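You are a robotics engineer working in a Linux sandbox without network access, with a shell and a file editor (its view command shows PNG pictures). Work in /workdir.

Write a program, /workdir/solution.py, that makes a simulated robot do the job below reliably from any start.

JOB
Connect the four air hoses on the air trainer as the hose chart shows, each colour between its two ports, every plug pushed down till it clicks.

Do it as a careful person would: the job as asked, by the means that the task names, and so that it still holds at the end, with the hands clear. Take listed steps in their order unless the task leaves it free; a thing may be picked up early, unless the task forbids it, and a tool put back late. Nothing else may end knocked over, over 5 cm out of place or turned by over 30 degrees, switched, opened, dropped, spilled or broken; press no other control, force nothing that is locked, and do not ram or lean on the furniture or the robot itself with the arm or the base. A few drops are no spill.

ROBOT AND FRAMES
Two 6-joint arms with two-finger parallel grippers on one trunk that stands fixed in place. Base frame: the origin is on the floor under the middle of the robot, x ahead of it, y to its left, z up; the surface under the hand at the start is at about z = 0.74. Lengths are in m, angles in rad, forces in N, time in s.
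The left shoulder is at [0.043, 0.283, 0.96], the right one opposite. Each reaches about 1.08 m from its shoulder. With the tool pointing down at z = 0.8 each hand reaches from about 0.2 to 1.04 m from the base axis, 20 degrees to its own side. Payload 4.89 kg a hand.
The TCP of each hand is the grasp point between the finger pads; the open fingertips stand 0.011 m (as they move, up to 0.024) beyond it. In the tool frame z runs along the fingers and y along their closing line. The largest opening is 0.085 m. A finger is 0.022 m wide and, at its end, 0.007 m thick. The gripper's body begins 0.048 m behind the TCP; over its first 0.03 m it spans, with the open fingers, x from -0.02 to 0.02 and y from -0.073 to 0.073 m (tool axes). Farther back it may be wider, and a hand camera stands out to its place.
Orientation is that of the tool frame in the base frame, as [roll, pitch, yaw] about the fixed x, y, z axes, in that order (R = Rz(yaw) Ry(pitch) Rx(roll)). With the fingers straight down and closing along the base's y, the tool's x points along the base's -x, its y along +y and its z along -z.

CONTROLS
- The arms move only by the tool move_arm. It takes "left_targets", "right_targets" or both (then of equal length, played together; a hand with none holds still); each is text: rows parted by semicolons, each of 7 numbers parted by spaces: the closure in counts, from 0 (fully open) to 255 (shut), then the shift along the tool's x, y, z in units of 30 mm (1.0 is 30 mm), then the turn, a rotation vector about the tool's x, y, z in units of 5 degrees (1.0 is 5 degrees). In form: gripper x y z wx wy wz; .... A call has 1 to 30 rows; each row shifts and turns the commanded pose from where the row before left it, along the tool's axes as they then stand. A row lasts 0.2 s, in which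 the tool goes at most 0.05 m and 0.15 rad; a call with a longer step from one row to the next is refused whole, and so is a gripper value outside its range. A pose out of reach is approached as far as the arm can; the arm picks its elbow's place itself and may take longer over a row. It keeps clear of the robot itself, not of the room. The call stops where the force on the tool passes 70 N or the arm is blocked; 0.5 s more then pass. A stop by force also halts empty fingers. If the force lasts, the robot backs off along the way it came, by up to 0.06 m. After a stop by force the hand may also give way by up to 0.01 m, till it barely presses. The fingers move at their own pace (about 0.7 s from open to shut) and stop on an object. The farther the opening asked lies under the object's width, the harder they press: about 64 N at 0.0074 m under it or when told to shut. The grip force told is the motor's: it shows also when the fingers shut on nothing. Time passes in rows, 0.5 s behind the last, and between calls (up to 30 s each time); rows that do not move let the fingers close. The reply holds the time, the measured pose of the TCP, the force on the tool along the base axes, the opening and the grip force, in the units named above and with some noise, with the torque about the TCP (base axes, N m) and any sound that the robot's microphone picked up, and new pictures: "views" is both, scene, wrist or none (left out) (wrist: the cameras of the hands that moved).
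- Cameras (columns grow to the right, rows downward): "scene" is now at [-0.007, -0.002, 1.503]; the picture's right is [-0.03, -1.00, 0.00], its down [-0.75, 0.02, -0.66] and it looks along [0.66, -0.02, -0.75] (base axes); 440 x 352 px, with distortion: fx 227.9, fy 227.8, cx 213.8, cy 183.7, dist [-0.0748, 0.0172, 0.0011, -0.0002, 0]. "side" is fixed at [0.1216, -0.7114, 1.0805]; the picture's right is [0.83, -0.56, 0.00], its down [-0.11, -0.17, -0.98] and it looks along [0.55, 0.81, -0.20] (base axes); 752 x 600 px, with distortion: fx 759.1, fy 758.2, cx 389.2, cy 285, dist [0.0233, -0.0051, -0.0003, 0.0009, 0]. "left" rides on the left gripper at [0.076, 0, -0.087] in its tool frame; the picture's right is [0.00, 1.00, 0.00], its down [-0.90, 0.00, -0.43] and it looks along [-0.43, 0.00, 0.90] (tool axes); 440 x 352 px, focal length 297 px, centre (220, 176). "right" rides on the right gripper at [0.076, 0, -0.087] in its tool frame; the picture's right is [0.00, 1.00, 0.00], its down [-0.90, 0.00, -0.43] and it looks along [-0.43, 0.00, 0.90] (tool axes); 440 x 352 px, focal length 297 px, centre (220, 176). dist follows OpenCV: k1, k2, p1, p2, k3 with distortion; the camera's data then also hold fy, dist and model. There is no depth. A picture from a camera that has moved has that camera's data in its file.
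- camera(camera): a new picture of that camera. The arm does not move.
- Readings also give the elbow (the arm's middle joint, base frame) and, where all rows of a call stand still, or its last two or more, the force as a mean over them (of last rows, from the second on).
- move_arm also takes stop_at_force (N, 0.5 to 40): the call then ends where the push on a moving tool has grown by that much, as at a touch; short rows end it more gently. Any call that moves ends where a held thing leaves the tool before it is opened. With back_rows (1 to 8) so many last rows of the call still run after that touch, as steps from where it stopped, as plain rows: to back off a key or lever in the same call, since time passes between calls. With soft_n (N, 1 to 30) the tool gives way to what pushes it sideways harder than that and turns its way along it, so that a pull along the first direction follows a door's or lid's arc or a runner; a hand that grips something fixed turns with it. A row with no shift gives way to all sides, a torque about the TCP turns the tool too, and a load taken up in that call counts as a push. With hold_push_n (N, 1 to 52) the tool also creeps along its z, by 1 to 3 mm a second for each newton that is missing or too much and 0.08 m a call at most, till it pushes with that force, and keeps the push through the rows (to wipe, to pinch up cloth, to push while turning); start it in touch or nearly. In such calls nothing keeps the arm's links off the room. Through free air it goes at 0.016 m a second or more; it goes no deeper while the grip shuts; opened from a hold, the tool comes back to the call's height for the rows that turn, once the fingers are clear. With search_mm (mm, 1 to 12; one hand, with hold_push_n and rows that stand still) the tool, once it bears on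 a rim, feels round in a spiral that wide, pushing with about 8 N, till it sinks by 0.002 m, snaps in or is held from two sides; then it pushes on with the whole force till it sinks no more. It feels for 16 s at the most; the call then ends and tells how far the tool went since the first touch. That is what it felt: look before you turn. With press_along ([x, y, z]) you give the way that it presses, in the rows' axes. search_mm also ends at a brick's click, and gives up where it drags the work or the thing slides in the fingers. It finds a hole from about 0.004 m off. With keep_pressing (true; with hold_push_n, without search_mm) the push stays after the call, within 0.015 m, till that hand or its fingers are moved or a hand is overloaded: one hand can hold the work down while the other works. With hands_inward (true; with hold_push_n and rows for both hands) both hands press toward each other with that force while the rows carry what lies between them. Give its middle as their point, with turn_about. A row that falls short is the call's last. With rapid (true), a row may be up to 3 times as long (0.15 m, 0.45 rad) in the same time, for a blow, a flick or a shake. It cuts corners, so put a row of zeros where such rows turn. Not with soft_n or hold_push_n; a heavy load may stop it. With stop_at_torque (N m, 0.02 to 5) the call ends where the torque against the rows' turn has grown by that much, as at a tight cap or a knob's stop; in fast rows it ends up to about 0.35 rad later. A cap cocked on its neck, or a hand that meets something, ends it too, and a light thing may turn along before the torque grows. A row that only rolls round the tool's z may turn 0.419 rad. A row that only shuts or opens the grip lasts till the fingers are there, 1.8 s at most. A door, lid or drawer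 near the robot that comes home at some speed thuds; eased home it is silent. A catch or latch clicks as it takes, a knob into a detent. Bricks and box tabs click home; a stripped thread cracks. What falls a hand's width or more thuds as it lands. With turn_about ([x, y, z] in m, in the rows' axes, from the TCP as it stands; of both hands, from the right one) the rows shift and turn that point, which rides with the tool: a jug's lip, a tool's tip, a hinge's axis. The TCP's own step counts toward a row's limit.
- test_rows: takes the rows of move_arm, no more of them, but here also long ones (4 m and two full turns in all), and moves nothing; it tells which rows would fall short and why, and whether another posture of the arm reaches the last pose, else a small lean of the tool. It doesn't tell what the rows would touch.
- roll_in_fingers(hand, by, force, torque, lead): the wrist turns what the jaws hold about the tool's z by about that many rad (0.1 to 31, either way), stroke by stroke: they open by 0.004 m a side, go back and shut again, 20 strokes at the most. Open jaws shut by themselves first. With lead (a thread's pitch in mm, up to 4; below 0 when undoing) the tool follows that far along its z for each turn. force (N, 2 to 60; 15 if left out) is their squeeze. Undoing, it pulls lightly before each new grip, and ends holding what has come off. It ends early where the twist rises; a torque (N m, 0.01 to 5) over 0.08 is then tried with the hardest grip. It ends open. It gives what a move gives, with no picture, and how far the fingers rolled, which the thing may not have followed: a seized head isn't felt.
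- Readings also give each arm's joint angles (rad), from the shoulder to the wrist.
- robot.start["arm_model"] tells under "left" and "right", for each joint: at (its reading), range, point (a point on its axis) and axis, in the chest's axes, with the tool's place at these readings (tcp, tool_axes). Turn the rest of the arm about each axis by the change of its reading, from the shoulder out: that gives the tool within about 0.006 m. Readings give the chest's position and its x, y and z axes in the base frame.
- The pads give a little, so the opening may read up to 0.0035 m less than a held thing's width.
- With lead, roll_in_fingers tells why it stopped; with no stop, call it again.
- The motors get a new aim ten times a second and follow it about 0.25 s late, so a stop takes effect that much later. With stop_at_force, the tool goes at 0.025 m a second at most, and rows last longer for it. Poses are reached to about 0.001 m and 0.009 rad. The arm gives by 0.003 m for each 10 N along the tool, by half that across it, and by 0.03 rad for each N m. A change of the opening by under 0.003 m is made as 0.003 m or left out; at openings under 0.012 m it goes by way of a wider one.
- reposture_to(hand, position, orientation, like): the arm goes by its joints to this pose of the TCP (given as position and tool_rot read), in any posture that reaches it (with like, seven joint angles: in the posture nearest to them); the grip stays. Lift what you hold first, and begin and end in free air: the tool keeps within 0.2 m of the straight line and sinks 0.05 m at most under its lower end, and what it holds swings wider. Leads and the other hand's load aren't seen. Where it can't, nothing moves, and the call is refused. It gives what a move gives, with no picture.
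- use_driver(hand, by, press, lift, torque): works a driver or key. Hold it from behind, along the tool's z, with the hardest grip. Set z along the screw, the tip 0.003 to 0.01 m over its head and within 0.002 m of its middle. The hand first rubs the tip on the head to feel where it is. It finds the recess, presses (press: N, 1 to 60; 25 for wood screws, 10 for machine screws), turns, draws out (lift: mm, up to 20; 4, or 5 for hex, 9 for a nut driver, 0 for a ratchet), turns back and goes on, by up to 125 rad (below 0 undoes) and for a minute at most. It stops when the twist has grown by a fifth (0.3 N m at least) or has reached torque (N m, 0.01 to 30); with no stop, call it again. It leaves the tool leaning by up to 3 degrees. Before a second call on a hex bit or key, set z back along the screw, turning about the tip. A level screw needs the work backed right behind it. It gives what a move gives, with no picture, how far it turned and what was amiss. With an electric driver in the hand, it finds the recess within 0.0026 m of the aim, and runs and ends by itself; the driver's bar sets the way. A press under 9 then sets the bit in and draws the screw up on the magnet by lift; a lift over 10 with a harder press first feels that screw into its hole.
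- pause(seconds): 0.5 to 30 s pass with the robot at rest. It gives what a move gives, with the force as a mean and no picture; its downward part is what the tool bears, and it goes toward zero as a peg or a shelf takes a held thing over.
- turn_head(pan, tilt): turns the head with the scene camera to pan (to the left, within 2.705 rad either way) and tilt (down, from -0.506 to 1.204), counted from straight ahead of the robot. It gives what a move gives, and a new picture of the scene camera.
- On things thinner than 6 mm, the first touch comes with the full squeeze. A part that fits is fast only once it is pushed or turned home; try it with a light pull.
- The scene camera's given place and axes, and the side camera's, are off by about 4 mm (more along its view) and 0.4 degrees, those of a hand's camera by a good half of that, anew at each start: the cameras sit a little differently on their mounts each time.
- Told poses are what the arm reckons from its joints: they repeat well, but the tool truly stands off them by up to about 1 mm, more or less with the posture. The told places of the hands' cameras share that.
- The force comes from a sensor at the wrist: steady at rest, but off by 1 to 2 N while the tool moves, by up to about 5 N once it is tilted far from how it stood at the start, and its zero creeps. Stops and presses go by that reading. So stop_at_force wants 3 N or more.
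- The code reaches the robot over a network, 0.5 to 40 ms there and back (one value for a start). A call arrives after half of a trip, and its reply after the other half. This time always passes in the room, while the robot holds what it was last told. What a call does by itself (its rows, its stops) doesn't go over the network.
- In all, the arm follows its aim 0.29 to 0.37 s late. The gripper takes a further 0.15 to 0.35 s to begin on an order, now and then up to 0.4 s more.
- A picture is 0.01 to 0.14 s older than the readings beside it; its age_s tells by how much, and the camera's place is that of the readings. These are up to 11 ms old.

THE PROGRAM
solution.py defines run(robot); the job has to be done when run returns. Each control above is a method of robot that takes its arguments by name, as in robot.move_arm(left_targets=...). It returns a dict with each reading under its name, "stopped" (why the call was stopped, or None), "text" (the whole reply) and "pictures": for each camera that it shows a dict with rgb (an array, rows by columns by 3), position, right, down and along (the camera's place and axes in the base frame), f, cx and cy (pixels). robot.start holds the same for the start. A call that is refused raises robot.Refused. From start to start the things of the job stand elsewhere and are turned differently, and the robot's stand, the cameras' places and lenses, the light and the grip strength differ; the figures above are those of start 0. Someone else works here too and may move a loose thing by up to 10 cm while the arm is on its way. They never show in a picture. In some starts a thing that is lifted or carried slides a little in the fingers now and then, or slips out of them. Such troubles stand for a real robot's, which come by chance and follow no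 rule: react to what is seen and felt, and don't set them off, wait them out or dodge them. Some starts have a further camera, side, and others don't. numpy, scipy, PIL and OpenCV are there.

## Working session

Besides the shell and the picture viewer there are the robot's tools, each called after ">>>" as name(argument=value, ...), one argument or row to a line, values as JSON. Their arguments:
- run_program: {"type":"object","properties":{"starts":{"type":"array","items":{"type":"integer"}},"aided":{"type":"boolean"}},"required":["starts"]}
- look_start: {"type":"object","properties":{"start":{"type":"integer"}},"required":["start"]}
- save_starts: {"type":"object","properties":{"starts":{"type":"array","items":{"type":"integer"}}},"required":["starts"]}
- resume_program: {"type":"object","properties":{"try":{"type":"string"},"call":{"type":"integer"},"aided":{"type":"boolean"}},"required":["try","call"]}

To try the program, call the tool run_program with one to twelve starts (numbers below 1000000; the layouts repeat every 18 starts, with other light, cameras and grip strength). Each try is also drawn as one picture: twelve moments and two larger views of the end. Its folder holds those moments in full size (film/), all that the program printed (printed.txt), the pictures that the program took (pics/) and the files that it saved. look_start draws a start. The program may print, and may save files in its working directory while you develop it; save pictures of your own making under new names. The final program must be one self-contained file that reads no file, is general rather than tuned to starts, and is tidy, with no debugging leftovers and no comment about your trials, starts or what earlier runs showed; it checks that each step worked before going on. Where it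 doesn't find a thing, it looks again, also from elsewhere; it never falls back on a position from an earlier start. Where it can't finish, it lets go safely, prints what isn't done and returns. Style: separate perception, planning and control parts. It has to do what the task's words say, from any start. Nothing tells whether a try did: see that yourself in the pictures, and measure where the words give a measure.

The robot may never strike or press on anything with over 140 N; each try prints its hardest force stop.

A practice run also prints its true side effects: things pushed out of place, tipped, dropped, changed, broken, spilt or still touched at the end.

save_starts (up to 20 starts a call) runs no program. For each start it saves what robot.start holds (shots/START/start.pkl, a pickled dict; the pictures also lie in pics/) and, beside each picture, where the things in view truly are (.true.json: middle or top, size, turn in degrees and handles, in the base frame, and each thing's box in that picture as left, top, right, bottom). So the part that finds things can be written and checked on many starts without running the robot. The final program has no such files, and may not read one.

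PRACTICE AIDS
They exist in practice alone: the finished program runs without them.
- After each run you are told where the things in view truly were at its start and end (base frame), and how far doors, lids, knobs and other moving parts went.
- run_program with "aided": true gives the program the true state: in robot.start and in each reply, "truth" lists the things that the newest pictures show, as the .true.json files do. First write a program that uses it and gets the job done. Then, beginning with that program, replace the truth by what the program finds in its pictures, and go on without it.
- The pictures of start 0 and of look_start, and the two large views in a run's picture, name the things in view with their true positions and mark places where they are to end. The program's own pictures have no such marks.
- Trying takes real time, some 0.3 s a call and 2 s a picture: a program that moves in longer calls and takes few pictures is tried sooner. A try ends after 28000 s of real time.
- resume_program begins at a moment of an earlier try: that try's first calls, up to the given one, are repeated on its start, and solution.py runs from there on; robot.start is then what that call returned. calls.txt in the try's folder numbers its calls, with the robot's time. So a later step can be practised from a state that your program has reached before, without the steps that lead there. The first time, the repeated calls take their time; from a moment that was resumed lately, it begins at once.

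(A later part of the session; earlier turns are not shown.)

```bash
cd /workdir/dev; cat parts/p3*.py
```

```text
# ---- hoses and plugs ----

def colour_share(log, colour, strict=False):
    """How surely each pixel has this hose colour, 0 to 1, from the ratios of its channels.

    Where strict, the duller blue of the valve and yellow of brass don't count.
    """
    red, blue = log[..., 0] - log[..., 1], log[..., 2] - log[..., 1]
    if colour == "red":
        share = ramp(red, 0.3, 0.6) * ramp(red + blue, 0.05, 0.35)
    elif colour == "yellow":
        share = ramp(-blue - 0.25 * strict, 0.6, 1.0) * ramp(red, -0.1, 0.05) * ramp(red, 0.7, 0.55)
    elif colour == "green":
        share = ramp(-red - blue, 0.6, 1.0) * ramp(-red, 0.15, 0.35) * ramp(-blue, 0.15, 0.3)
    else:
        share = np.where(strict, ramp(blue - red, 0.8, 1.0), ramp(blue - red, 0.45, 0.8))
        share = share * ramp(blue, 0.03, 0.18)
    return (share * ramp(log.max(axis=-1), 3.2, 3.5)).astype(np.float32)


def range_to_room(eye, rays):
    """How far each ray goes till it meets the table, the trainer or the chart."""
    inverse = 1 / np.where(np.abs(rays) < 1e-6, 1e-6, rays)
    nearest = np.where(rays[..., 2] < 0, -eye[2] * inverse[..., 2], 2.0)
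    for box in TRAINER.values():
        first, second = ((np.asarray(corner) - eye) * inverse for corner in box)
        enter, leave = np.minimum(first, second).max(axis=-1), np.maximum(first, second).min(axis=-1)
        nearest = np.where((enter < leave) & (enter > 0), np.minimum(enter, nearest), nearest)
    to_chart = ((CHART_FOOT - eye) @ CHART_NORMAL) / np.minimum(rays @ CHART_NORMAL, -1e-6)
    on_chart = (chart_distance(eye + to_chart[..., None] * rays) < 0.001) & (to_chart > 0)
    return np.minimum(np.where(on_chart, np.minimum(to_chart, nearest), nearest), 2.0)


class HosePicture(Picture):
    """A hand camera's picture in the trainer's frame, with the share of each hose colour."""

    def __init__(self, data, pose, tool, opening):
        super().__init__(data, pose, tool, opening)
        height, width = self.free.shape
        pixels = np.stack(np.meshgrid(np.arange(0, width, 2), np.arange(0, height, 2)), axis=-1) + 0.5
        self.range = cv2.resize(range_to_room(self.position, self.rays(pixels)).astype(np.float32),
                                (width, height), interpolation=cv2.INTER_NEAREST)
        valve = self.cover([box_corners(*TRAINER["valve"])], 3)
        brass = self.cover([box_corners(*TRAINER["supply"])]
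                           + [box_corners(port - [0.01, 0.01, 0], port + [0.01, 0.01, 0])
                              for port in PORTS.values()], 2)
        strict = {"blue": valve, "yellow": brass}
        self.shares = np.dstack([colour_share(self.log, colour, strict.get(colour, False))
                                 for colour in COLOURS])
        self.hide([CHART_FOOT + np.array([up * CHART_SLOPE + [0, y, 0] for up in ups for y in ys])
                   for ups, ys in CHART_COLOURED], 1)

    def share(self, colour):
        return np.ascontiguousarray(self.shares[..., COLOURS.index(colour)])

    def sees(self, points, slack=0.003):
        """Which of a 2-d array of points are in view and not behind the fingers or the trainer."""
        offset = points - self.position
        return ((self.sample(self.free, points) > 0.5) & (offset @ self.pose[:3, 2] > 0.03)
                & (np.linalg.norm(offset, axis=-1) < self.sample(self.range, points) + slack))


class Cutout:
    """What one picture shows of a colour around a point, on the plane there that faces it."""

    def __init__(self, picture, colour, centre):
        self.eye, self.colour = picture.position, colour
        self.distance = np.linalg.norm(centre - self.eye)
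        self.axes = axes_from(centre - self.eye, picture.pose[:3, 0])
        offsets = np.arange(-0.036, 0.0361, 0.001)
        flat = plane_grid(offsets, offsets, 0)
        points = centre + flat @ self.axes.T
        shares = picture.sample(picture.shares, points)
        self.image = shares[..., COLOURS.index(colour)]
        others = cv2.dilate(shares.sum(axis=-1) - self.image, np.ones((3, 3), np.uint8))
        self.used = (picture.sees(points, 0.018) & (others < 0.4)
                     & (np.linalg.norm(flat, axis=-1) <= offsets[-1]))
        self.points = flat[self.used][:, :2].astype(np.float32)
        self.pixel = 1 / picture.scale_at(centre)
        self.soften(0)

    def soften(self, blur):
        """Blur both the picture and the outlines that are compared with it."""
        self.edge = 0.55 * np.hypot(blur, max(0.0007, 0.7 * self.pixel))
        image = self.image
        if blur:
            used = self.used.astype(np.float32)
            image = (cv2.GaussianBlur(image * used, (0, 0), blur / 0.001)
                     / np.maximum(cv2.GaussianBlur(used, (0, 0), blur / 0.001), 1e-3))
        self.values = image[self.used]

    def flatten(self, points):
        local = (points - self.eye) @ self.axes
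        return (local[:, :2] * (self.distance / local[:, 2:])).astype(np.float32)

    def outside_body(self, plug):
        outline = cv2.convexHull(self.flatten(plug.body()))[:, 0]
        normals = unit(np.roll(outline, -1, axis=0) - outline)[:, ::-1].astype(np.float32) * np.float32([1, -1])
        return (normals @ self.points.T - (normals * outline).sum(axis=1)[:, None]).max(axis=0)

    def from_axis(self, plug, start, end):
        start, end = self.flatten(plug.along(np.array([start, end])))
        offset, way = self.points - start, end - start
        offset = offset - np.clip(offset @ way / (way @ way + 1e-12), 0, 1)[:, None] * way
        return np.hypot(offset[:, 0], offset[:, 1])

    def compare(self, plug, swell=0.0):
        """The share that the plug and the start of its hose should show, and the share seen."""
        def soft(outside):
            return 0.5 - 0.5 * np.tanh((outside - swell * self.pixel) / (2 * self.edge))

        hose = self.from_axis(plug, -HEX_LENGTH, -BODY_LENGTH - 0.014)
        expected = np.maximum(soft(self.outside_body(plug)),
                              soft(hose - HOSE_RADIUS) - soft(hose + HOSE_RADIUS))
        if self.colour == "yellow":   # the brass stem may or may not pass for yellow
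            stem = soft(self.from_axis(plug, 0, STEM_LENGTH - 0.002) - STEM_RADIUS - 0.0005)
            expected = np.maximum(expected, 0.8 * np.minimum(stem, self.values))
        return expected, self.values

    def match(self, plug, swell):
        """How well the plug's outline fits, 0 to 1, and the area of it that is in view."""
        expected, seen = self.compare(plug, swell)
        near = self.outside_body(plug) < 0.005
        overlap = np.minimum(expected, seen)[near].sum() / (np.maximum(expected, seen)[near].sum() + 1e-6)
        return overlap, expected[near].sum() * 1e-6


def resting(plug):
    """How far the plug is from lying level on what is under it, in units of the usual error."""
    corners = plug.body()
    gap = (corners[:, 2] - support_height(corners)).min()
    return np.array([np.arcsinh(gap / 0.001), np.arcsinh(plug.axis[2] / 0.07)])


def fit_plug(pictures, guess, prior=resting, blurs=(0.002, 0.0)):
    """Move the guess till its outline fits the pictures; prior gives further misfits to weigh."""
    cutouts = [Cutout(picture, guess.colour, guess.along(-0.018)) for picture in pictures]
    cutouts = [cutout for cutout in cutouts if len(cutout.points) > 200]
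    if not cutouts:
        return Plug(guess.colour, guess.shoulder, guess.axis)

    def varied(values):
        axes = turn(values[3:6] / 0.015)
        middle = guess.middle + values[:3]
        axis = axes @ guess.axis
        return Plug(guess.colour, middle + axis * BODY_LENGTH / 2, axis, axes @ guess.corner)

    def misfits(values):
        plug, swell = varied(values), values[6] * 1000
        return np.concatenate([np.subtract(*cutout.compare(plug, swell)) * 0.09 / cutout.distance
                               for cutout in cutouts] + [prior(plug), [swell / 0.5]])

    values = np.zeros(7)
    for blur in blurs:
        for cutout in cutouts:
            cutout.soften(blur)
        values = descend(misfits, values, 0.00005)
    plug = varied(values)
    matches = np.array([cutout.match(plug, values[6] * 1000) for cutout in cutouts])
    in_view = matches[:, 1] > 0.00012
    plug.match = float(matches[in_view, 0].min()) if in_view.any() else 0.0
    return plug


def descend(misfits, values, step):
    """Damped Gauss-Newton search for the values with the least squared misfits."""
    errors, damping = misfits(values), 1e-3
    for _ in range(12):
        slopes = np.array([misfits(values + change) - errors for change in step * np.eye(len(values))])
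        normal = slopes @ slopes.T
        for _ in range(6):
            move = -step * np.linalg.solve(normal + damping * np.eye(len(values)), slopes @ errors)
            trial = misfits(values + move)
            if trial @ trial < errors @ errors:
                values, errors, damping = values + move, trial, damping / 4
                break
            damping *= 8
        if np.abs(move).max() < step:
            break
    return values


def plug_near(pictures, colour, middle):
    """The plug whose body is at about this point, however it is turned."""
    cutouts = [Cutout(picture, colour, middle) for picture in pictures]
    for cutout in cutouts:
        cutout.soften(0.002)

    def misfit(plug):
        return (sum((np.subtract(*cutout.compare(plug)) ** 2).sum() for cutout in cutouts)
                + 8 * abs(plug.axis[2]))

    axes = [-UP] + [np.cos(dip) * level(heading) - np.sin(dip) * UP
                    for dip in (0, 0.8, -0.6) for heading in np.arange(16) * np.pi / 8]
    guesses = sorted((Plug(colour, middle + 0.013 * axis, axis) for axis in axes), key=misfit)
    reverse = next(guess for guess in guesses if guess.axis @ guesses[0].axis < 0.2)
    fits = [fit_plug(pictures, guess) for guess in (guesses[0], reverse)]
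    for cutout in cutouts:
        cutout.soften(0)
    return min(fits, key=misfit)


def find_plugs(pictures, colour, known=()):
    """The plugs of this colour in the work area, best first, but for the known ones."""
    thick = []
    for picture in pictures:
        radius = 0.0075 * picture.focal[0] / np.median(picture.range)
        disc = cv2.getStructuringElement(cv2.MORPH_ELLIPSE, (2 * round(radius) + 1,) * 2)
        thick.append(cv2.filter2D(picture.share(colour) * picture.free, -1, disc / disc.sum()))
    found = []
    for picture, image in zip(pictures, thick):
        left = np.where(picture.cover([plug.body() for plug in (*known, *found)], 6), 0, image)
        for _ in range(8):
            _, peak, _, pixel = cv2.minMaxLoc(cv2.GaussianBlur(left, (0, 0), 2))
            if peak < 0.55:
                break
            reach = picture.range[pixel[::-1]]
            cv2.circle(left, pixel, round(0.018 * picture.focal[0] / reach), 0, -1)
            points = picture.position + np.outer(reach - np.arange(0.007, 0.16, 0.002), picture.rays(pixel))
            agreement = np.min([np.where(other.sees(points[None]), other.sample(other_image, points[None]), 0.6)[0]
                                for other, other_image in zip(pictures, thick)], axis=0)
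            middle = points[np.argmax(agreement - 2 * np.abs(points[:, 2] - support_height(points) - PLUG_HALF_FLATS))]
            if not in_work_area(middle):
                continue
            plug = plug_near(pictures, colour, middle)
            if plug.match > 0.62 and all(np.linalg.norm(plug.middle - other.middle) > 0.012
                                        for other in (*known, *found)):
                found.append(plug)
                left[picture.cover([plug.body()], 6)] = 0
    return sorted(found, key=lambda plug: -plug.match)


def fit_held(picture, held):
    """The plug in the fingers, in the tool frame, given how it lay there when last seen."""
    to_tool = np.linalg.inv(picture.tool)
    sight = unit(held.middle - CAMERA_PLACE)

    def gripped(plug):
        plug = plug.moved(to_tool)
        slide = plug.middle - held.middle
        return np.arcsinh([*slide / 0.003, slide @ sight / 0.0005, *(plug.axis - held.axis) / 0.06])

    return fit_plug([picture], held.moved(picture.tool), gripped, (0.004, 0.002, 0.0)).moved(to_tool)


def clutter_around(pictures, plug):
    """Points near the plug that hoses or other plugs may take up, carved out from the pictures."""
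    across = np.arange(-0.045, 0.0451, 0.0015)
    heights = np.arange(max(0.001, plug.middle[2] - 0.03), plug.middle[2] + 0.035, 0.0015)
    points = np.stack([plane_grid(plug.middle[0] + across, plug.middle[1] + across, z).reshape(-1, 3)
                       for z in heights])
    own = [plug.body(), plug.rings((STEM_LENGTH, STEM_RADIUS), (-BODY_LENGTH - 0.008, STEM_RADIUS))]
    filled, views = np.ones((*points.shape[:2], len(COLOURS))), np.zeros(points.shape[:2])
    for picture in pictures:
        shares = picture.shares.copy()
        shares[picture.cover(own, 3), COLOURS.index(plug.colour)] = 0
        seen = picture.sees(points)
        filled = np.where(seen[..., None], np.minimum(filled, picture.sample(shares, points)), filled)
        views += seen
    lying = points[..., 2] < support_height(points) + 2 * HOSE_RADIUS
    return points[(filled.max(axis=-1) > 0.4) & (views + lying >= 2)]


class TableMap:
    """How far each place on the table is from the trainer and from hoses that stay there."""

    STEP = 0.004

    def __init__(self, pictures, but_colour):
        grid = plane_grid(*(np.arange(low, high, self.STEP) for low, high in zip(*WORK_AREA)), HOSE_RADIUS)
        taken = (support_height(grid) > 0) | (grid[..., 0] > TRAINER["plate"][1][0])
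        for picture in pictures:
            shares = np.delete(picture.shares, COLOURS.index(but_colour), axis=-1).max(axis=-1)
            taken |= picture.sees(grid) & (picture.sample(cv2.dilate(shares, np.ones((3, 3))), grid) > 0.5)
        taken[[0, -1]] = taken[:, [0, -1]] = True
        self.distance = cv2.distanceTransform((~taken).astype(np.uint8), cv2.DIST_L2, 5) * self.STEP

    def room_at(self, points):
        cells = np.round((points[..., :2] - WORK_AREA[0]) / self.STEP).astype(int)
        cells = np.clip(cells, 0, np.subtract(self.distance.shape, 1))
        return self.distance[cells[..., 0], cells[..., 1]]
```

```bash
cd /workdir/dev; cat parts/p5*.py parts/p6*.py parts/p7*.py
```

```text
# ======================================================================================
# Planning
# ======================================================================================

# ---- reach and clearance ----

def hand_spheres(opening):
    """Rows of x, y, z and radius in the tool frame: those of the fingers, and of the rest."""
    tip, inner = fingertip_reach(opening), opening / 2
    fingers = [(x, side * (inner + depth * (FINGER_THICKNESS + 0.16 * back)), tip - back, 0)
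               for side in (-1, 1) for depth in (0, 1) for back in (0, 0.009, 0.018, 0.028, 0.037)
               for x in np.linspace(-FINGER_HALF_WIDTH, FINGER_HALF_WIDTH, 4)]
    rest = [(0, 0, -0.105, 0.038), (0, 0, -0.14, 0.04), (0.08, 0, -0.091, 0.021),
            (0.055, 0, -0.105, 0.009)]
    for side in (-1, 1):
        rest += [(0, side * (inner + 0.012), tip - 0.046, 0.015),
                 (0, side * (inner + 0.027), tip - 0.063, 0.016),
                 (0, side * 0.052, -0.064, 0.021), (0, side * 0.02, -0.068, 0.023),
                 (-0.042, side * 0.011, -0.086, 0.017), (-0.042, side * 0.011, -0.102, 0.017)]
    return np.array(fingers), np.array(rest)


def place_spheres(poses, spheres):
    centres = np.einsum("nij,kj->nki", poses[:, :3, :3], spheres[:, :3]) + poses[:, None, :3, 3]
    return np.concatenate([centres, np.broadcast_to(spheres[:, 3:], (*centres.shape[:2], 1))], -1)


def sphere_gap(first, second):
    """For each set of spheres in first, the least gap to the matching (or only) set in second."""
    apart = np.linalg.norm(first[..., :, None, :3] - second[..., None, :, :3], axis=-1)
    return (apart - first[..., :, None, 3] - second[..., None, :, 3]).min(axis=(-1, -2))


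def room_gap(spheres, more_boxes=()):
    """For each set of spheres, the least gap to the table and to what stands fixed on it."""
    centres = spheres[..., :3]
    boxes = (*TRAINER.values(), *KEEP_OUT, *more_boxes)
    distance = np.minimum(np.minimum(centres[..., 2], chart_distance(centres)),
                          box_distance(centres, boxes))
    return (distance - spheres[..., 3]).min(axis=-1)


class Arm:
    """Inverse kinematics of one arm, with its elbow up and its wrist ahead of its forearm."""

    def __init__(self, model, chest):
        points, axes = np.array(model["point"]), np.array(model["axis"])
        across = unit(axes[1])

        def in_plane(vector):
            return np.linalg.norm(vector - (vector @ across) * across)

        self.base = apply(chest, points[0])
        self.facing = np.arctan2(chest[1, 0], chest[0, 0])
        self.upper_arm = in_plane(points[3] - points[1])
        self.forearm = in_plane(points[4] - points[3])
        self.wrist_offset = (points[5] - points[0]) @ across
        self.wrist_link = abs((points[6] - points[5]) @ unit(axes[5]))
        self.hand_length = abs((np.array(model["tcp"]) - points[5]) @ unit(axes[6]))
        self.ranges = np.array(model["range"])

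    def heading(self, poses):
        wrist = poses[..., :3, 3] - self.hand_length * poses[..., :3, 2] - self.base
        sideways = self.wrist_offset / np.hypot(wrist[..., 0], wrist[..., 1])
        return np.arctan2(wrist[..., 1], wrist[..., 0]) - np.arcsin(np.clip(sideways, -1, 1))

    def solve(self, poses):
        """For each pose, the least angle left to a joint's end or a singularity, and the links.

        The links are spheres as in hand_spheres: 5 of the upper arm, 6 of the forearm, then
        those of the wrist.
        """
        def dot(first, second):
            return (first * second).sum(axis=-1)

        heading = self.heading(poses)
        ahead = np.stack([np.cos(heading), np.sin(heading), 0 * heading], axis=-1)
        across = np.cross(UP, ahead)
        tool_x, tool_z = poses[:, :3, 0], poses[:, :3, 2]
        wrist = poses[:, :3, 3] - self.hand_length * tool_z
        link = unit(np.cross(tool_z, across))
        knuckle = wrist - self.wrist_link * link
        out, rise = dot(knuckle - self.base, ahead), knuckle[:, 2] - self.base[2]
        bend = np.arccos(np.clip((out ** 2 + rise ** 2 - self.upper_arm ** 2 - self.forearm ** 2)
                                 / (2 * self.upper_arm * self.forearm), -1, 1))
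        lift = np.arctan2(out, rise) - np.arctan2(self.forearm * np.sin(bend),
                                                  self.upper_arm + self.forearm * np.cos(bend))
        pitch = lift + bend - np.arctan2(-link[:, 2], dot(link, ahead))
        roll = np.arctan2(dot(np.cross(-link, tool_x), tool_z), dot(-link, tool_x))
        spare = [np.minimum(angle - self.ranges[joint, 0], self.ranges[joint, 1] - angle)
                 for joint, angle in ((1, lift), (3, bend), (4, pitch), (6, roll))]
        spare += [bend - 0.25, np.arccos(np.minimum(np.abs(dot(tool_z, across)), 1)) - 0.3]

        inward = self.wrist_offset * across
        elbow = self.base + self.upper_arm * (np.sin(lift)[:, None] * ahead + np.cos(lift)[:, None] * UP)
        chain = [(self.base + inward, elbow + inward, 5, 0.065), (elbow, knuckle - inward, 6, 0.05),
                 (knuckle - 1.15 * inward, knuckle, 4, 0.05), (knuckle - 0.015 * link, wrist, 3, 0.05),
                 (wrist - 0.015 * tool_z, wrist + 0.07 * tool_z, 3, 0.048)]
        links = [np.column_stack([start + share * (end - start), np.full(len(poses), radius)])
                 for start, end, count, radius in chain for share in np.linspace(0, 1, count)]
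        return np.min(spare, axis=0), np.stack(links, axis=1)

    def spheres(self, pose, opening):
        """All spheres of the arm and its hand at one pose."""
        fingers, rest = hand_spheres(opening)
        hand = place_spheres(pose[None], np.vstack([fingers[::7] + [0, 0, 0, 0.01], rest]))
        return np.vstack([self.solve(pose[None])[1][0], hand[0]])

    def feasible(self, poses, opening, finger_gap=0.004, other_arm=None, more_boxes=()):
        """Which poses are in reach and clear of the room, the arm itself and the other arm."""
        poses = np.asarray(poses)
        spare, links = self.solve(poses)
        fingers, rest = (place_spheres(poses, spheres) for spheres in hand_spheres(opening))
        good = ((spare > 0.1) & (room_gap(fingers, more_boxes) >= finger_gap)
                & (room_gap(rest, more_boxes) > 0.005) & (room_gap(links[:, 5:], more_boxes) > 0.02)
                & (sphere_gap(rest, links[:, :10]) > 0.015))
        if other_arm is not None:
            good &= sphere_gap(np.concatenate([links, rest, fingers[:, ::7]], axis=1), other_arm) > 0.025
        return good

    def line(self, start, goal):
        """Poses on a straight line to goal, twisting the way round that the wrist can."""
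        swings, twists = [], []
        for pose in (start, goal):
            tool_z = pose[:3, 2]
            swing = unit(np.cross(-UP, tool_z)) * np.arccos(np.clip(-tool_z[2], -1, 1))
            back = -turn(-swing) @ pose[:3, 0]
            heading = self.heading(pose)
            swings.append(swing)
            twists.append(heading + wrap(np.arctan2(back[1], back[0]) - heading))
        angle = np.linalg.norm(swings[1] - swings[0]) + abs(twists[1] - twists[0])
        count = int(max(np.linalg.norm(goal[:3, 3] - start[:3, 3]) / 0.008, angle / 0.03)) + 1
        share = np.arange(1, count + 1)[:, None] / count
        twist = twists[0] + share * (twists[1] - twists[0])
        poses = np.tile(np.eye(4), (count, 1, 1))
        poses[:, :3, :3] = (turn(swings[0] + share * (swings[1] - swings[0])) @ turn(twist * UP)
                            @ np.diag([-1.0, 1.0, -1.0]))
        poses[:, :3, 3] = start[:3, 3] + share * (goal[:3, 3] - start[:3, 3])
        return poses

    def through(self, poses):
        return np.concatenate([self.line(start, goal) for start, goal in zip(poses, poses[1:])])

    def route(self, start, goal, opening, other_arm, more_boxes):
        """A clear way from start to goal, or None; it keeps over the hoses where it can."""
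        def raised(pose, height):
            return shifted(pose, max(0.0, height - pose[2, 3]) * UP)

        low = min(start[2, 3], goal[2, 3])
        near = np.linalg.norm(goal[:3, 3] - start[:3, 3]) < 0.04
        detours = [[]] if near or low >= 0.17 else []
        for height in (0.17, 0.23, 0.30, 0.38):
            detours.append([raised(start, height), raised(goal, height)])
        upright = turn(self.facing * UP) @ np.diag([-1.0, 1.0, -1.0])
        for height, out in itertools.product((0.25, 0.38), (0.5, 0.4)):
            middle = (start[:3, 3] + goal[:3, 3]) / 2
            home = make_pose([self.base[0] + out, middle[1], height], upright)
            detours += [[raised(start, 0.17), home, raised(goal, 0.17)], [home]]
        for detour in detours:
            way = self.through([start, *detour, goal])
            if self.feasible(way[2::2] if len(way) > 4 else way[-1:], opening, 0.004, other_arm, more_boxes).all():
                return way
        return None


# ---- where to look from ----

def view_pose(target, heading, lean, distance, twist=0.0):
    """The tool pose whose camera sees target above the fingers, from this distance.

    The line of sight goes along heading and leans from straight down by lean; twist turns the
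    hand about that line.
    """
    sight = np.sin(lean) * level(heading) - np.cos(lean) * UP
    camera_side = turn(-twist * sight) @ (-np.cos(lean) * level(heading) - np.sin(lean) * UP)
    aim = turn([0, 0.16, 0]) @ CAMERA_LOOK
    axes = axes_from(sight, camera_side) @ axes_from(aim, [1, 0, 0]).T
    return make_pose(target - distance * sight - axes @ CAMERA_PLACE, axes)


# ---- how to take a plug ----

@dataclass
class Grip:
    """A way to hold a plug: the fingers lean to its axis and come from the side called out."""
    out: np.ndarray
    lean: float
    depth: float      # how far the fingertips' corners reach past the axis
    opening: float
    from_above: bool  # whether the hand comes straight down, or along its fingers
    cost: float = 0.0

    def pose(self, plug):
        out = axes_from(plug.axis, self.out)[:, 0]
        tip, sin, cos = fingertip_reach(2 * PLUG_RADIUS), np.sin(self.lean), np.cos(self.lean)
        position = (plug.along(-(tip * cos + FINGER_HALF_WIDTH * sin + FINGER_SETBACK))
                    + (tip * sin + FINGER_HALF_WIDTH * cos - self.depth) * out)
        return make_pose(position, axes_from(cos * plug.axis - sin * out, sin * plug.axis + cos * out))

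    def approach(self, plug):
        """Poses from where the hand has its last look down to where it closes."""
        pose = self.pose(plug)
        back = UP if self.from_above else -pose[:3, 2]
        return np.array([shifted(pose, distance * back)
                         for distance in (0.06, 0.04, 0.028, 0.02, 0.014, 0.009, 0.004, 0)])


def finger_clearance(approach, opening, clutter):
    """The least distance from the clutter to the fingers as they come in and close."""
    tip, outer = fingertip_reach(2 * PLUG_RADIUS), opening / 2 + FINGER_THICKNESS
    if not len(clutter):
        return np.inf
    local = np.einsum("nji,nkj->nki", approach[:, :3, :3], clutter - approach[:, None, :3, 3])
    local[..., 1] = np.abs(local[..., 1])
    coming, closing = (((-FINGER_HALF_WIDTH, inner, tip - PAD_LENGTH), (FINGER_HALF_WIDTH, outer, tip))
                       for inner in (opening / 2, PLUG_RADIUS))
    return min(box_distance(local, [coming]).min(), box_distance(local[-1], [closing]).min())


def plan_grips(plug, clutter, obstacles):
    """The grips that keep the fingers clear of the room and the clutter, best first."""
    top = axes_from(plug.axis, UP + [-0.05, 0, 0])[:, 0]
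    grips = []
    for roll, lean, depth, opening in itertools.product(
            np.radians([0, 12, -12, 30, -30, 60, -60, 90, -90]), np.radians([42, 35, 50, 60]),
            (0.006, 0.0045, 0.003), (0.027, 0.023)):
        out = turn(roll * plug.axis) @ top
        grip = Grip(out, lean, depth, opening, from_above=out[2] > 0.5)
        approach = grip.approach(plug)
        fingers, rest = (place_spheres(approach[2:], spheres) for spheres in hand_spheres(opening))
        if room_gap(fingers, obstacles).min() < 0.0008 or room_gap(rest, obstacles).min() < 0.005:
            continue
        clearance = finger_clearance(approach, opening, clutter)
        grip.cost = (0.6 * abs(roll) + 2 * abs(lean - np.radians(42)) + 400 * (0.006 - depth)
                     + 80 * (0.027 - opening) + 700 * max(0.0, 0.003 - clearance) + 3 * (clearance < 0.0005))
        grips.append(grip)
    return sorted(grips, key=lambda grip: grip.cost)


# ---- how to bring it to its port ----

def upright_pose(held, shoulder, heading):
    """The tool pose that has the held plug pointing down, the fingers pointing along heading."""
    axes = axes_from(-UP, level(heading)) @ axes_from(held.axis, [0, 0, 1]).T
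    return make_pose(shoulder - axes @ held.shoulder, axes)


def port_headings(arm, held, port, wanted, obstacles):
    """The headings from which the arm can push the held plug home, the nearest to wanted first."""
    headings = sorted(np.radians(np.arange(-70, 71, 10)), key=lambda heading: abs(heading - wanted))
    heights = (-0.002, 0.03, 0.07)
    poses = [upright_pose(held, port + height * UP, heading) for heading in headings for height in heights]
    good = arm.feasible(poses, 0.027, -0.005, more_boxes=obstacles).reshape(len(headings), -1).all(axis=1)
    return [heading for heading, fine in zip(headings, good) if fine]


def lying_plug(colour, anchor, heading, distance):
    """A plug on the table that points away from anchor, with its shoulder at this distance."""
    shoulder = np.append(anchor[:2], PLUG_HALF_FLATS) + distance * level(heading)
    return Plug(colour, shoulder, level(heading))


def free_headings(table, arms, colour, port, side, obstacles):
    """The headings from a front port along which a plug can be left to be taken later, best first."""
    rated = []
    for aside in np.radians(np.arange(-65, 66, 5)):
        heading = np.pi - side * aside
        plug = lying_plug(colour, port, heading, LANDING_DISTANCE - 0.02)
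        approach = Grip(UP, np.radians(42), 0.005, 0.027, True).approach(plug)
        if any(arm.feasible(approach, 0.027, 0, more_boxes=obstacles).all() for arm in arms.values()):
            room = np.minimum(table.room_at(plug.along(np.arange(-0.045, 0.02, 0.005))), 0.04).mean()
            rated.append((room - 0.008 * abs(aside - np.radians(45)), heading))
    return [heading for _, heading in sorted(rated, reverse=True)]


def hang_and_lay(held, start, port, heading, landing_heading):
    """Poses that lift a loose hose whole, then lay its other plug down on the way to the port."""
    landing = np.append(port[:2], 0) + LANDING_DISTANCE * level(landing_heading)
    top = upright_pose(held, landing + 0.30 * UP - 0.03 * level(heading), heading)
    lift = [start, shifted(start, 0.08 * UP), shifted(start, (0.31 - start[2, 3]) * UP), top]
    lay = [top, shifted(top, -0.06 * UP), shifted(top, -0.11 * UP - 0.06 * level(landing_heading)),
           upright_pose(held, port + 0.09 * UP, heading), upright_pose(held, port + HOVER * UP, heading)]
    return lift, lay


def swing_over(held, start, port, heading, side):
    """Poses that bring the second plug of a hose to its port, the slack trailing on this side."""
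    return [start, shifted(start, 0.09 * UP)] + [
        upright_pose(held, port + offset, heading)
        for offset in ([-0.07, 0.08 * side, 0.11], [0, 0.04 * side, 0.08], [0, 0, 0.055], [0, 0, HOVER])]


# ======================================================================================
# Control
# ======================================================================================

class Rig:
    """The robot's hands and cameras, worked in the trainer's frame."""

    def __init__(self, robot):
        self.robot = robot
        self.reading = robot.start
        self.closure = {hand: self.counts(self.opening(hand)) for hand in HANDS}
        self.mounts = {hand: np.eye(4) for hand in HANDS}   # true camera pose in the told one
        self.sounds = ""
        self.obstacles = []   # boxes around the plugs that stand in their ports
        self.set_frame(make_pose([0.8, 0, ROUGH_TABLE_HEIGHT], np.eye(3)))

    def set_frame(self, trainer_pose):
        """Work from now on in the frame that has this pose in the robot's base frame."""
        self.frame, self.from_base = trainer_pose, np.linalg.inv(trainer_pose)
        start = self.robot.start
        chest = self.from_base @ make_pose(start["chest position"], np.transpose(start["chest axes"]))
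        self.arms = {hand: Arm(start["arm_model"][hand], chest) for hand in HANDS}

    def pose(self, hand):
        axes = Rotation.from_euler("xyz", self.reading[hand + "_tool_rot"]).as_matrix()
        return self.from_base @ make_pose(self.reading[hand + "_position"], axes)

    def opening(self, hand):
        return float(np.clip(self.reading[hand + "_finger_gap"], 0, FULL_OPENING))

    def force(self, hand):
        force = self.reading.get(hand + "_mean force", self.reading[hand + "_force"])
        return self.from_base[:3, :3] @ force

    def spheres(self, hand):
        return self.arms[hand].spheres(self.pose(hand), self.opening(hand))

    @staticmethod
    def counts(opening):
        return int(round(255 * (1 - opening / FULL_OPENING)))

    def play(self, hand, steps, **options):
        """Play steps (shift and turn in the tool frame); tells why it was stopped, if it was."""
        for first in range(0, len(steps), 30):
            rows = "; ".join(
                f"{self.closure[hand]} "
                + " ".join(f"{value:.4f}" for value in (*step[:3] / 0.03, *np.degrees(step[3:]) / 5))
                for step in steps[first:first + 30])
            self.reading = self.robot.move_arm(**{hand + "_targets": rows}, **options)
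            self.sounds += str(self.reading.get("heard") or "")
            if self.reading["stopped"]:
                return self.reading["stopped"]
        return None

    def follow(self, hand, way, pace=0.04, rest=2, **options):
        """Go along a dense list of poses by about pace a row, then stand for some rows."""
        def step_between(start, goal):
            change = np.linalg.inv(start) @ goal
            return np.concatenate([change[:3, 3], rotation_vector(change[:3, :3])])

        def rows_for(step):
            return max(np.linalg.norm(step[:3]) / pace, np.linalg.norm(step[3:]) / min(0.14, 7 * pace))

        steps, last = [], self.pose(hand)
        for index, pose in enumerate(way):
            if index + 1 < len(way) and rows_for(step_between(last, way[index + 1])) <= 1:
                continue
            step = step_between(last, pose)
            count = max(1, int(np.ceil(rows_for(step))))
            part = step / count
            steps += [np.concatenate([turn(-done * part[3:]) @ part[:3], part[3:]]) for done in range(count)]
            last = pose
        return self.play(hand, steps + [np.zeros(6)] * rest, **options)

    def go_straight(self, hand, goal, pace=0.04, **options):
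        return self.follow(hand, self.arms[hand].line(self.pose(hand), goal), pace, **options)

    def nudge(self, hand, shift, pace, rest=2, **options):
        """Shift the commanded pose, which under load is not the measured one."""
        count = max(1, int(np.ceil(np.linalg.norm(shift) / pace)))
        step = np.concatenate([self.pose(hand)[:3, :3].T @ shift / count, np.zeros(3)])
        return self.play(hand, [step] * count + [np.zeros(6)] * rest, **options)

    def route(self, hand, goal):
        return self.arms[hand].route(self.pose(hand), goal, self.opening(hand),
                                     self.spheres(OTHER[hand]), self.obstacles)

    def travel(self, hand, goals, opening=None):
        """Take the empty hand to the first of the goals that it can get to; tells if it did."""
        for goal in goals:
            wide = max(self.opening(hand), opening or 0)
            if not self.arms[hand].feasible([goal], wide, 0.004, self.spheres(OTHER[hand]), self.obstacles)[0]:
                continue
            way = self.route(hand, goal)
            if way is None:
                continue
            if opening is not None:
                self.closure[hand] = self.counts(opening)
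            self.follow(hand, way, rest=2 if len(way) > 20 else 5)
            if np.linalg.norm(self.pose(hand)[:3, 3] - goal[:3, 3]) < 0.01:
                return True
        return False

    def park(self, hand):
        arm = self.arms[hand]
        upright = turn(arm.facing * UP) @ np.diag([-1.0, 1.0, -1.0])
        goals = [make_pose(arm.base + upright @ [-out, SIDE[hand] * aside, -rise], upright)
                 for out, aside, rise in ((0.36, 0.06, 0.15), (0.36, 0.06, 0.22), (0.33, -0.02, 0.2))]
        if any(np.linalg.norm(self.pose(hand)[:3, 3] - goal[:3, 3]) < 0.01 for goal in goals):
            return True
        return self.travel(hand, goals)

    def set_opening(self, hand, opening):
        self.closure[hand] = self.counts(opening)
        self.play(hand, [np.zeros(6)] * 2)

    def shoot(self, camera):
        return self.robot.camera(camera=camera)["pictures"][camera]

    def camera_pose(self, hand, data):
        return self.from_base @ told_camera_pose(data) @ self.mounts[hand]

    def picture(self, hand):
        data = self.shoot(hand)
        return HosePicture(data, self.camera_pose(hand, data), self.pose(hand), self.opening(hand))
```

```bash
cd /workdir/dev; cat parts/p8*.py; cat dbg.py off.py; ls; ls ../runs
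```

```text
# ---- the steps of the job ----

def locate_trainer(rig):
    """Find the trainer with the head camera, turning the head if it isn't plainly in view."""
    for pan, tilt in ((None, None), (0.0, 0.75), (0.35, 0.85), (-0.35, 0.85), (0.0, 1.0)):
        if pan is not None:
            rig.robot.turn_head(pan=pan, tilt=tilt)
        data = rig.shoot("scene")
        pose, match = find_trainer(Picture(data, told_camera_pose(data)), [0.75, 0], 0.3, ROUGH_TABLE_HEIGHT)
        if match > 0.55:
            rig.set_frame(pose)
            return
    raise Setback("the trainer is not to be seen")


def calibrate_hands(rig):
    """Look at the ports with both hand cameras to fix the trainer's frame and their mounts."""
    shots = []
    for shift in (0.0, -0.06):
        for hand in HANDS:
            side = SIDE[hand]
            for y, heading, lean, distance in ((0.08, 0, 30, 0.28), (0.03, -55, 45, 0.23),
                                               (0.05, 45, 40, 0.23), (0, 0, 60, 0.2)):
                target = np.array([0, (y + shift) * side, PORT_HEIGHT])
                if rig.travel(hand, [view_pose(target, np.radians(heading * side), np.radians(lean + more), distance)
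                                     for more in (0, 10, 20)], FULL_OPENING):
                    shots.append((hand, rig.shoot(hand), rig.frame @ rig.pose(hand), rig.opening(hand)))
            rig.park(hand)
        frame, mounts, agreeing = calibrate(shots, rig.frame)
        if min(agreeing.values()) >= 12:
            rig.set_frame(frame)
            rig.mounts = mounts
            return
    raise Setback("the ports are not to be seen")


def read_wiring(rig):
    """Read from the chart which two ports each colour joins, the front one first."""
    for hand, distance in itertools.product(HANDS, (0.36, 0.3)):
        if rig.travel(hand, [view_pose(CHART_FOOT + DIAGRAM_MIDDLE * CHART_SLOPE, 0, np.radians(lean), distance)
                             for lean in (65, 55)]):
            data = rig.shoot(hand)
            wiring = read_chart(Picture(data, rig.camera_pose(hand, data)))
            rig.park(hand)
            if wiring:
                return {colour: sorted(ports, key=lambda name: PORTS[name][0]) for colour, ports in wiring.items()}
    raise Setback("the chart is not to be read")


def look_closely(rig, hand, point):
    """Two pictures of a point from nearby, from clearly different sides."""
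    pictures = []
    for views in (((0, 36), (25, 36), (-25, 36), (0, 45), (0, 25)),
                  ((70, 22), (-70, 22), (110, 20), (-110, 20), (0, 5))):
        goals = [view_pose(point, np.radians(-heading * SIDE[hand]), np.radians(lean), distance)
                 for distance in (0.21, 0.26) for heading, lean in views]
        if rig.travel(hand, goals, 0.06):
            pictures.append(rig.picture(hand))
    return pictures


def take(rig, hand, plug, grip, pictures):
    """Close the fingers on the plug; gives the plug in the tool frame."""
    if not rig.travel(hand, grip.approach(plug)[:1], grip.opening):
        raise Setback(f"no way to the {plug.colour} plug")
    seen = fit_plug([*pictures, rig.picture(hand)], plug)
    if seen.match < 0.55 or np.linalg.norm(seen.middle - plug.middle) > 0.004:
        raise Setback(f"the {plug.colour} plug is not where it was")
    approach = grip.approach(seen)
    rig.go_straight(hand, approach[3], 0.02, rest=1)
    if rig.follow(hand, approach[4:], 0.005, stop_at_force=6):
        raise Setback(f"the fingers met something beside the {plug.colour} plug")
    expected = seen.moved(np.linalg.inv(rig.pose(hand)))
    between = fit_held(rig.picture(hand), expected)
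    if between.match < 0.5 or np.linalg.norm(between.middle - expected.middle) > 0.004:
        raise Setback(f"the {plug.colour} plug is not between the fingers")
    rig.set_opening(hand, 0)
    if not 0.012 < rig.opening(hand) < 0.0185:
        raise Setback(f"the fingers did not close cleanly on the {plug.colour} plug")
    return fit_held(rig.picture(hand), between)


def carry(rig, hand, poses, pace, **options):
    """Take the held plug through these poses, and make sure that it is still held."""
    stopped = rig.follow(hand, rig.arms[hand].through([rig.pose(hand), *poses[1:]]), pace, **options)
    if rig.opening(hand) < 0.011:
        raise Setback("the plug slipped out of the fingers")
    if stopped:
        raise Setback("the hose held the hand back")


def press(rig, hand, gap):
    """Push the held plug straight down, from gap above its port, and ease off again.

    Tells what came of it: "click", "rim" if the stem didn't go in, or "stuck".
    """
    rig.nudge(hand, np.zeros(3), 1, rest=3)
    unloaded, start = rig.force(hand), rig.pose(hand)[:3, 3]
    rig.sounds, outcome, pushed, touched = "", "stuck", np.zeros(3), None
    step = -(gap + 0.004) * UP
    for _ in range(14):
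        stopped = rig.nudge(hand, step, 0.003)
        pushed += step
        force, height = rig.force(hand) - unloaded, rig.pose(hand)[2, 3]
        touched = height if touched is None else touched
        if "snap" in rig.sounds:
            outcome = "click"
        elif force[2] > 17 and touched - height < 0.0013 and start[2] - height < gap + 0.003:
            outcome = "rim"
        if outcome != "stuck" or stopped or force[2] > HARDEST_PUSH:
            break
        step = np.append(force[:2] * 0.00012, -0.005 if force[2] < 40 else -0.003)
    if not stopped:
        rig.nudge(hand, rig.pose(hand)[:3, 3] - start - pushed, 0.006)
    return outcome


def insert(rig, hand, held, name, heading):
    """Bring the held plug from over its port into it; tells if it clicked or only stuck."""
    ahead, aside, gap = level(heading), level(heading + np.pi / 2), 0.003
    for _ in range(2):
        picture = rig.picture(hand)
        held = fit_held(picture, held)
        if held.match < 0.45:
            raise Setback(f"the {held.colour} plug is not plainly seen in the fingers")
        ring = find_port(picture, name, 0.004)
        port = PORTS[name] + (0 if ring is None else ((ring - PORTS[name]) @ aside) * aside)
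        for forward, sideways in SEARCH_PATTERN:
            above = port + forward * ahead + sideways * aside + (STEM_LENGTH + gap) * UP
            rig.go_straight(hand, upright_pose(held, above, heading), 0.006, rest=1)
            outcome = press(rig, hand, gap)
            if rig.opening(hand) < 0.011:
                raise Setback("the plug slipped out of the fingers")
            if outcome != "rim":
                return outcome == "click"
            rig.nudge(hand, gap * UP, 0.006, rest=1)
        rig.go_straight(hand, upright_pose(held, port + HOVER * UP, heading), 0.01)
    raise Setback(f"the {held.colour} plug did not find port {name}")


def let_go(rig, hand):
    """Open the fingers a little and draw them back along themselves."""
    if rig.opening(hand) < 0.022:
        rig.set_opening(hand, 0.026)
    pose = rig.pose(hand)
    if pose[2, 3] < 0.13:
        back = unit(UP * 0.3 - pose[:3, 2])
        rig.go_straight(hand, shifted(pose, 0.08 * back), 0.02)


class Job:
    """Connects plug after plug, each time from a new look at the table."""

    def __init__(self, rig, wiring):
        self.rig, self.wiring = rig, wiring
        self.seated = {}      # port name: plug
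        self.setbacks = []    # where a plug lay that could not be taken

    def set_seated(self, name, colour):
        if colour is None:
            del self.seated[name]
        else:
            self.seated[name] = Plug(colour, PORTS[name] + 0.0005 * UP, -UP)
        self.rig.obstacles = [(PORTS[port] - [0.01, 0.01, 0], PORTS[port] + [0.01, 0.01, BODY_LENGTH + 0.006])
                              for port in self.seated]

    def open_ports(self, colour):
        return [name for name in self.wiring[colour] if name not in self.seated]

    def slack_side(self, colour):
        """The side on which this hose's slack covers the fewest open ports."""
        middle = np.mean([PORTS[name][1] for name in self.wiring[colour]])
        return min((1, -1), key=lambda side: (self.open_beside(colour, side), -side * middle))

    def open_beside(self, colour, side):
        middle = np.mean([PORTS[name][1] for name in self.wiring[colour]])
        return sum(side * (PORTS[name][1] - middle) > 0
                   for other in COLOURS if other != colour for name in self.open_ports(other))

    def overview(self):
        pictures = []
        for hand in HANDS:
            target = np.array([-0.2, 0.17 * SIDE[hand], 0])
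            if self.rig.travel(hand, [view_pose(target, 0, np.radians(lean), 0.42) for lean in (15, 22, 30)],
                               FULL_OPENING):
                pictures.append(self.rig.picture(hand))
        return pictures

    def loose_plugs(self, pictures, colour):
        known = [plug for plug in self.seated.values() if plug.colour == colour]
        return find_plugs(pictures, colour, known)[:2 - len(known)]

    def plan(self, plug, pictures):
        """The best (cost, hand, grip) to take this plug to the next port of its colour, or None."""
        rig, port = self.rig, PORTS[self.open_ports(plug.colour)[0]]
        hands = sorted(HANDS, key=lambda hand: -SIDE[hand] * (plug.middle[1] + port[1] - 0.1 * plug.axis[1]))
        for grip in plan_grips(plug, clutter_around(pictures, plug), rig.obstacles)[:40]:
            approach = grip.approach(plug)
            held = plug.moved(np.linalg.inv(approach[-1]))
            for hand in hands:
                arm = rig.arms[hand]
                if (arm.feasible(approach, grip.opening, 0, more_boxes=rig.obstacles).all()
                        and port_headings(arm, held, port, 0, rig.obstacles)):
                    return grip.cost, hand, grip
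        return None

    def choose(self, pictures):
        """The loose plug to connect next and the hand for it."""
        options = []
        for colour in COLOURS:
            if not self.open_ports(colour):
                continue
            turn_cost = (0 if len(self.open_ports(colour)) == 1
                         else 3 + 2.5 * (self.open_beside(colour, self.slack_side(colour)) > 0))
            for plug in self.loose_plugs(pictures, colour):
                plan = self.plan(plug, pictures)
                tries = sum(np.linalg.norm(plug.middle - place) < 0.015 for place in self.setbacks)
                if plan:
                    options.append((plan[0] + turn_cost + 2 * tries, plug, plan[1]))
        if not options:
            raise Setback("no loose plug can be taken")
        return min(options, key=lambda option: option[0])[1:]

    def bring(self, hand, held, name, table):
        """Carry the plug just taken to over its port; gives the heading of the fingers there."""
        rig, port, side = self.rig, PORTS[name], self.slack_side(held.colour)
        arm, start, other = rig.arms[hand], rig.pose(hand), rig.spheres(OTHER[hand])

        def clear(poses):
            return arm.feasible(arm.through(poses)[3::2], 2 * PLUG_RADIUS, 0, other, rig.obstacles).all()

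        if len(self.open_ports(held.colour)) == 1:
            for heading in port_headings(arm, held, port, np.radians(-10 * side), rig.obstacles):
                poses = swing_over(held, start, port, heading, side)
                if clear(poses):
                    carry(rig, hand, poses, 0.02)
                    return heading
        else:
            for landing in free_headings(table, rig.arms, held.colour, port, side, rig.obstacles):
                wanted = np.radians(40) * np.sign(np.sin(landing))
                for heading in port_headings(arm, held, port, wanted, rig.obstacles):
                    lift, lay = hang_and_lay(held, start, port, heading, landing)
                    if clear(lift + lay[1:]):
                        carry(rig, hand, lift, 0.025, rest=8)
                        carry(rig, hand, lay, 0.018)
                        return heading
        raise Setback(f"no way to carry the {held.colour} plug to port {name}")

    def connect_next(self):
        rig = self.rig
        overview = self.overview()
        plug, hand = self.choose(overview)
        name = self.open_ports(plug.colour)[0]
        self.setbacks.append(plug.middle)
        rig.park(OTHER[hand])
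        pictures = look_closely(rig, hand, plug.middle)
        plug = plug_near(pictures, plug.colour, plug.middle)
        if plug.match < 0.55:
            raise Setback(f"the {plug.colour} plug is not where it was")
        plan = self.plan(plug, pictures + overview)
        if plan is None:
            raise Setback(f"the fingers have no room at the {plug.colour} plug")
        _, hand, grip = plan
        rig.park(OTHER[hand])
        try:
            held = take(rig, hand, plug, grip, pictures)
            heading = self.bring(hand, held, name, TableMap(overview, plug.colour))
            if insert(rig, hand, held, name, heading):
                self.set_seated(name, plug.colour)
        finally:
            let_go(rig, hand)

    def work(self):
        for _ in range(14):
            if len(self.seated) == len(PORTS):
                break
            try:
                self.connect_next()
            except Setback as setback:
                print(f"Looking again: {setback}.")


def run(robot):
    rig = Rig(robot)
    for hand in HANDS:
        rig.park(hand)
    locate_trainer(rig)
    calibrate_hands(rig)
    job = Job(rig, read_wiring(rig))
    job.work()
    for hand in HANDS:
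        rig.park(hand)


# ---- development hooks ----
import pickle, time, traceback
np.set_printoptions(precision=4, suppress=True, linewidth=200)
SHOTS=[]; LOG=open('log.txt','w'); RIG=[]; BRIEF=[]
_print=print
def log(*a):
    _print(f"{RIG[0].reading['t'] if RIG else 0:6.1f} #{len(SHOTS)}",*a,file=LOG); LOG.flush()
def print(*a):
    log('>>',*a); BRIEF.append(' '.join(map(str,a)).replace('Looking again: ','')[:70])
def mm(v): return (np.asarray(v)*1000).round(1)
def shoot(self,camera):
    rep=self.robot.camera(camera=camera); d=rep['pictures'][camera]
    tag='/'.join(f.name for f in traceback.extract_stack()[-6:-1] if f.name not in ('<module>','<listcomp>','picture','wrapped'))
    SHOTS.append(dict(camera=camera,data=d,frame=self.frame.copy(),mounts={k:v.copy() for k,v in self.mounts.items()},tag=tag,t=self.reading['t'],
        tools={h:self.frame@self.pose(h) for h in HANDS},openings={h:self.opening(h) for h in HANDS},truth=rep.get('truth')))
    return d
Rig.shoot=shoot
_init=Rig.__init__
def init(self,robot): _init(self,robot); RIG.append(self)
Rig.__init__=init
_play=Rig.play
def play(self,hand,steps,**o):
    r=_play(self,hand,steps,**o)
    if r: log('   STOP',hand,r[:200],self.force(hand).round(1))
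    for l in self.reading['text'].split('\n'):
        if 'out of reach' in l or 'heard' in l or 'clear' in l: log('   NOTE',l[:200])
    if traceback.extract_stack()[-3].name=='press': log('      z',mm(self.pose(hand)[:3,3]),'F',self.force(hand).round(1))
    return r
Rig.play=play
def show(x):
    if isinstance(x,Plug): return f'<{x.colour} S{mm(x.shoulder)} a{x.axis.round(2)} m{x.match:.2f}>'
    if isinstance(x,Grip): return f'<grip out{x.out.round(2)} lean{np.degrees(x.lean):.0f} d{x.depth*1000:.1f} o{x.opening*1000:.0f} c{x.cost:.1f}>'
    if isinstance(x,(tuple,list)): return '('+', '.join(map(show,x))+')'
    if isinstance(x,float): return f'{x:.3f}'
    if isinstance(x,np.ndarray): return str(mm(x))
    return str(x)
def trace(owner,name,args=()):
    g=globals()
    if (owner and not hasattr(owner,name)) or (not owner and name not in g): return
    f=getattr(owner,name) if owner else g[name]
    def wrapped(*a,**k):
        r=f(*a,**k); log(name,*[show(a[i]) for i in args],'->',show(r))
        if name=='press' and r!='click': BRIEF.append(r)
        if name=='insert': BRIEF.append(a[3] if r else a[3]+'?')
        return r
    if owner: setattr(owner,name,wrapped)
    else: g[name]=wrapped
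trace(Job,'choose'); trace(Job,'plan',(1,)); trace(Job,'bring',(1,3)); trace(None,'fit_held'); trace(None,'press'); trace(None,'insert',(3,)); trace(None,'take',(1,2,3)); trace(Job,'loose_plugs',(2,))
for n in ('seat_height','pull_out'): trace(None,n,(1,))
_run=run
def run(robot):
    t0=time.time()
    try:
        _run(robot)
    except Exception:
        log(traceback.format_exc()); BRIEF.append('CRASH '+traceback.format_exc()[-300:])
    finally:
        for s in SHOTS: s['data']={k:(cv2.imencode('.png',v)[1] if k=='rgb' else v) for k,v in s['data'].items()}
        pickle.dump(SHOTS,open('shots.pkl','wb')); _print(' | '.join(BRIEF),'real',round(time.time()-t0))
import glob,pickle,time,sys
exec(''.join(open(f).read() for f in sorted(glob.glob('/workdir/dev/parts/p*.py'))))
np.set_printoptions(precision=4, suppress=True, linewidth=200)
def shots(run):
    S=pickle.load(open(glob.glob(f'/workdir/runs/{run}/shots.pkl')[0],'rb'))
    for s in S:
        if s['data']['rgb'].ndim<3: s['data']['rgb']=cv2.imdecode(s['data']['rgb'],1)
    return S
def pic(s,frame=None,mounts=None):
    F=np.linalg.inv(s['frame'] if frame is None else frame); m=(mounts or s['mounts']); h=s['camera']
    return HosePicture(s['data'],F@told_camera_pose(s['data'])@m[h],F@s['tools'][h],s['openings'][h])
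def grid(ims,n,name='a',sc=1):
    ims=list(ims)
    while len(ims)%n: ims.append(ims[0]*0)
    g=np.vstack([np.hstack(ims[j:j+n]) for j in range(0,len(ims),n)])
    if sc!=1: g=cv2.resize(g,None,fx=sc,fy=sc,interpolation=cv2.INTER_CUBIC if sc>1 else cv2.INTER_AREA)
    cv2.imwrite(f'/workdir/view/{name}.png',g)
def bgr(p): return np.clip(p.rgb[...,::-1],0,255).astype(np.uint8).copy()
TRUE={0:(.758,0),4:(.708,-.1),5:(.708,0),11:(.858,.05),16:(.758,-.05),10:(.808,-.1),1:(.758,.1),2:(.758,0),3:(.758,0),6:(.708,.05),7:(.758,0),8:(.808,.1),9:(.708,-.05),12:(.758,0),13:(.708,-.1),14:(.758,.1),15:(.808,.05),17:(.708,0)}
def true_frame(st): return make_pose([*TRUE[st%18],.74],np.eye(3))
def true_plugs(truth,F):
    out=[]
    for colour in COLOURS:
        ends=[np.array(c) for t in truth if t['name']==colour+' air hose' for c in t['corners']]
        for t in truth:
            if t['name']==colour+' hose plug' and ends:
                c=np.array(t['centre']); e=min(ends,key=lambda e:abs(np.linalg.norm(e-c)-0.0185))
                a=unit(c-e); out.append(Plug(colour,c+0.0085*a,a).moved(np.linalg.inv(F)))
    return out

def draw(im,p,plug,col=(255,0,255),sc=1):
    P=lambda x: ((p.project(x)+0.5)*sc-0.5)
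    h=cv2.convexHull((P(plug.body())*16).astype(np.int32)); cv2.polylines(im,[h],True,col,1,cv2.LINE_AA,4)
    a,b=(P(plug.along(np.array([0,0.011])))*16).astype(int); cv2.line(im,tuple(map(int,a)),tuple(map(int,b)),col,1,cv2.LINE_AA,4)
def crop(p,c,plugs=(),half=0.04,size=220,mask=None):
    u=p.project(c); sc=size/(2*half*p.scale_at(c))
    src=bgr(p) if mask is None else cv2.cvtColor((p.share(mask)*(155+100*p.free)+60*(1-p.free)).clip(0,255).astype(np.uint8),cv2.COLOR_GRAY2BGR)
    A=np.array([[sc,0,size/2-u[0]*sc],[0,sc,size/2-u[1]*sc]]); im=cv2.warpAffine(src,A,(size,size),flags=cv2.INTER_LINEAR)
    for q,col in zip(plugs,[(255,0,255),(255,255,255),(0,255,255)]):
        P=lambda x:(((p.project(x)-u)*sc+size/2)*16).astype(np.int32)
        cv2.polylines(im,[cv2.convexHull(P(q.body()))],True,col,1,cv2.LINE_AA,4); cv2.polylines(im,[P(q.along(np.array([0,0.011])))],False,col,1,cv2.LINE_AA,4)
    return im
def arms_for(st):
    start=pickle.load(open(f'/workdir/shots/{st%18}/start.pkl','rb')); F=np.linalg.inv(true_frame(st))
    chest=F@make_pose(start["chest position"], np.transpose(start["chest axes"]))
    return {h:Arm(start['arm_model'][h],chest) for h in HANDS}
b.sh
base.py
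cal0.pkl
cal10.pkl
cal11.pkl
cal16.pkl
cal4.pkl
cal5.pkl
dbg.py
e1.py
e2.py
e3.py
e4.py
e5.py
e6.py
e7.py
m.py
off.py
parts
t1.py
t10.py
t11.py
t12.py
t13.py
t14.py
t2.py
t3.py
t4.py
t5.py
t6.py
t7.py
t8.py
t9.py
util.py
002_start0
003_start0
004_start0
005_start0
006_start0
006_start10
006_start11
006_start16
006_start4
006_start5
007_start0
008_start0
008_start4
009_start0
```

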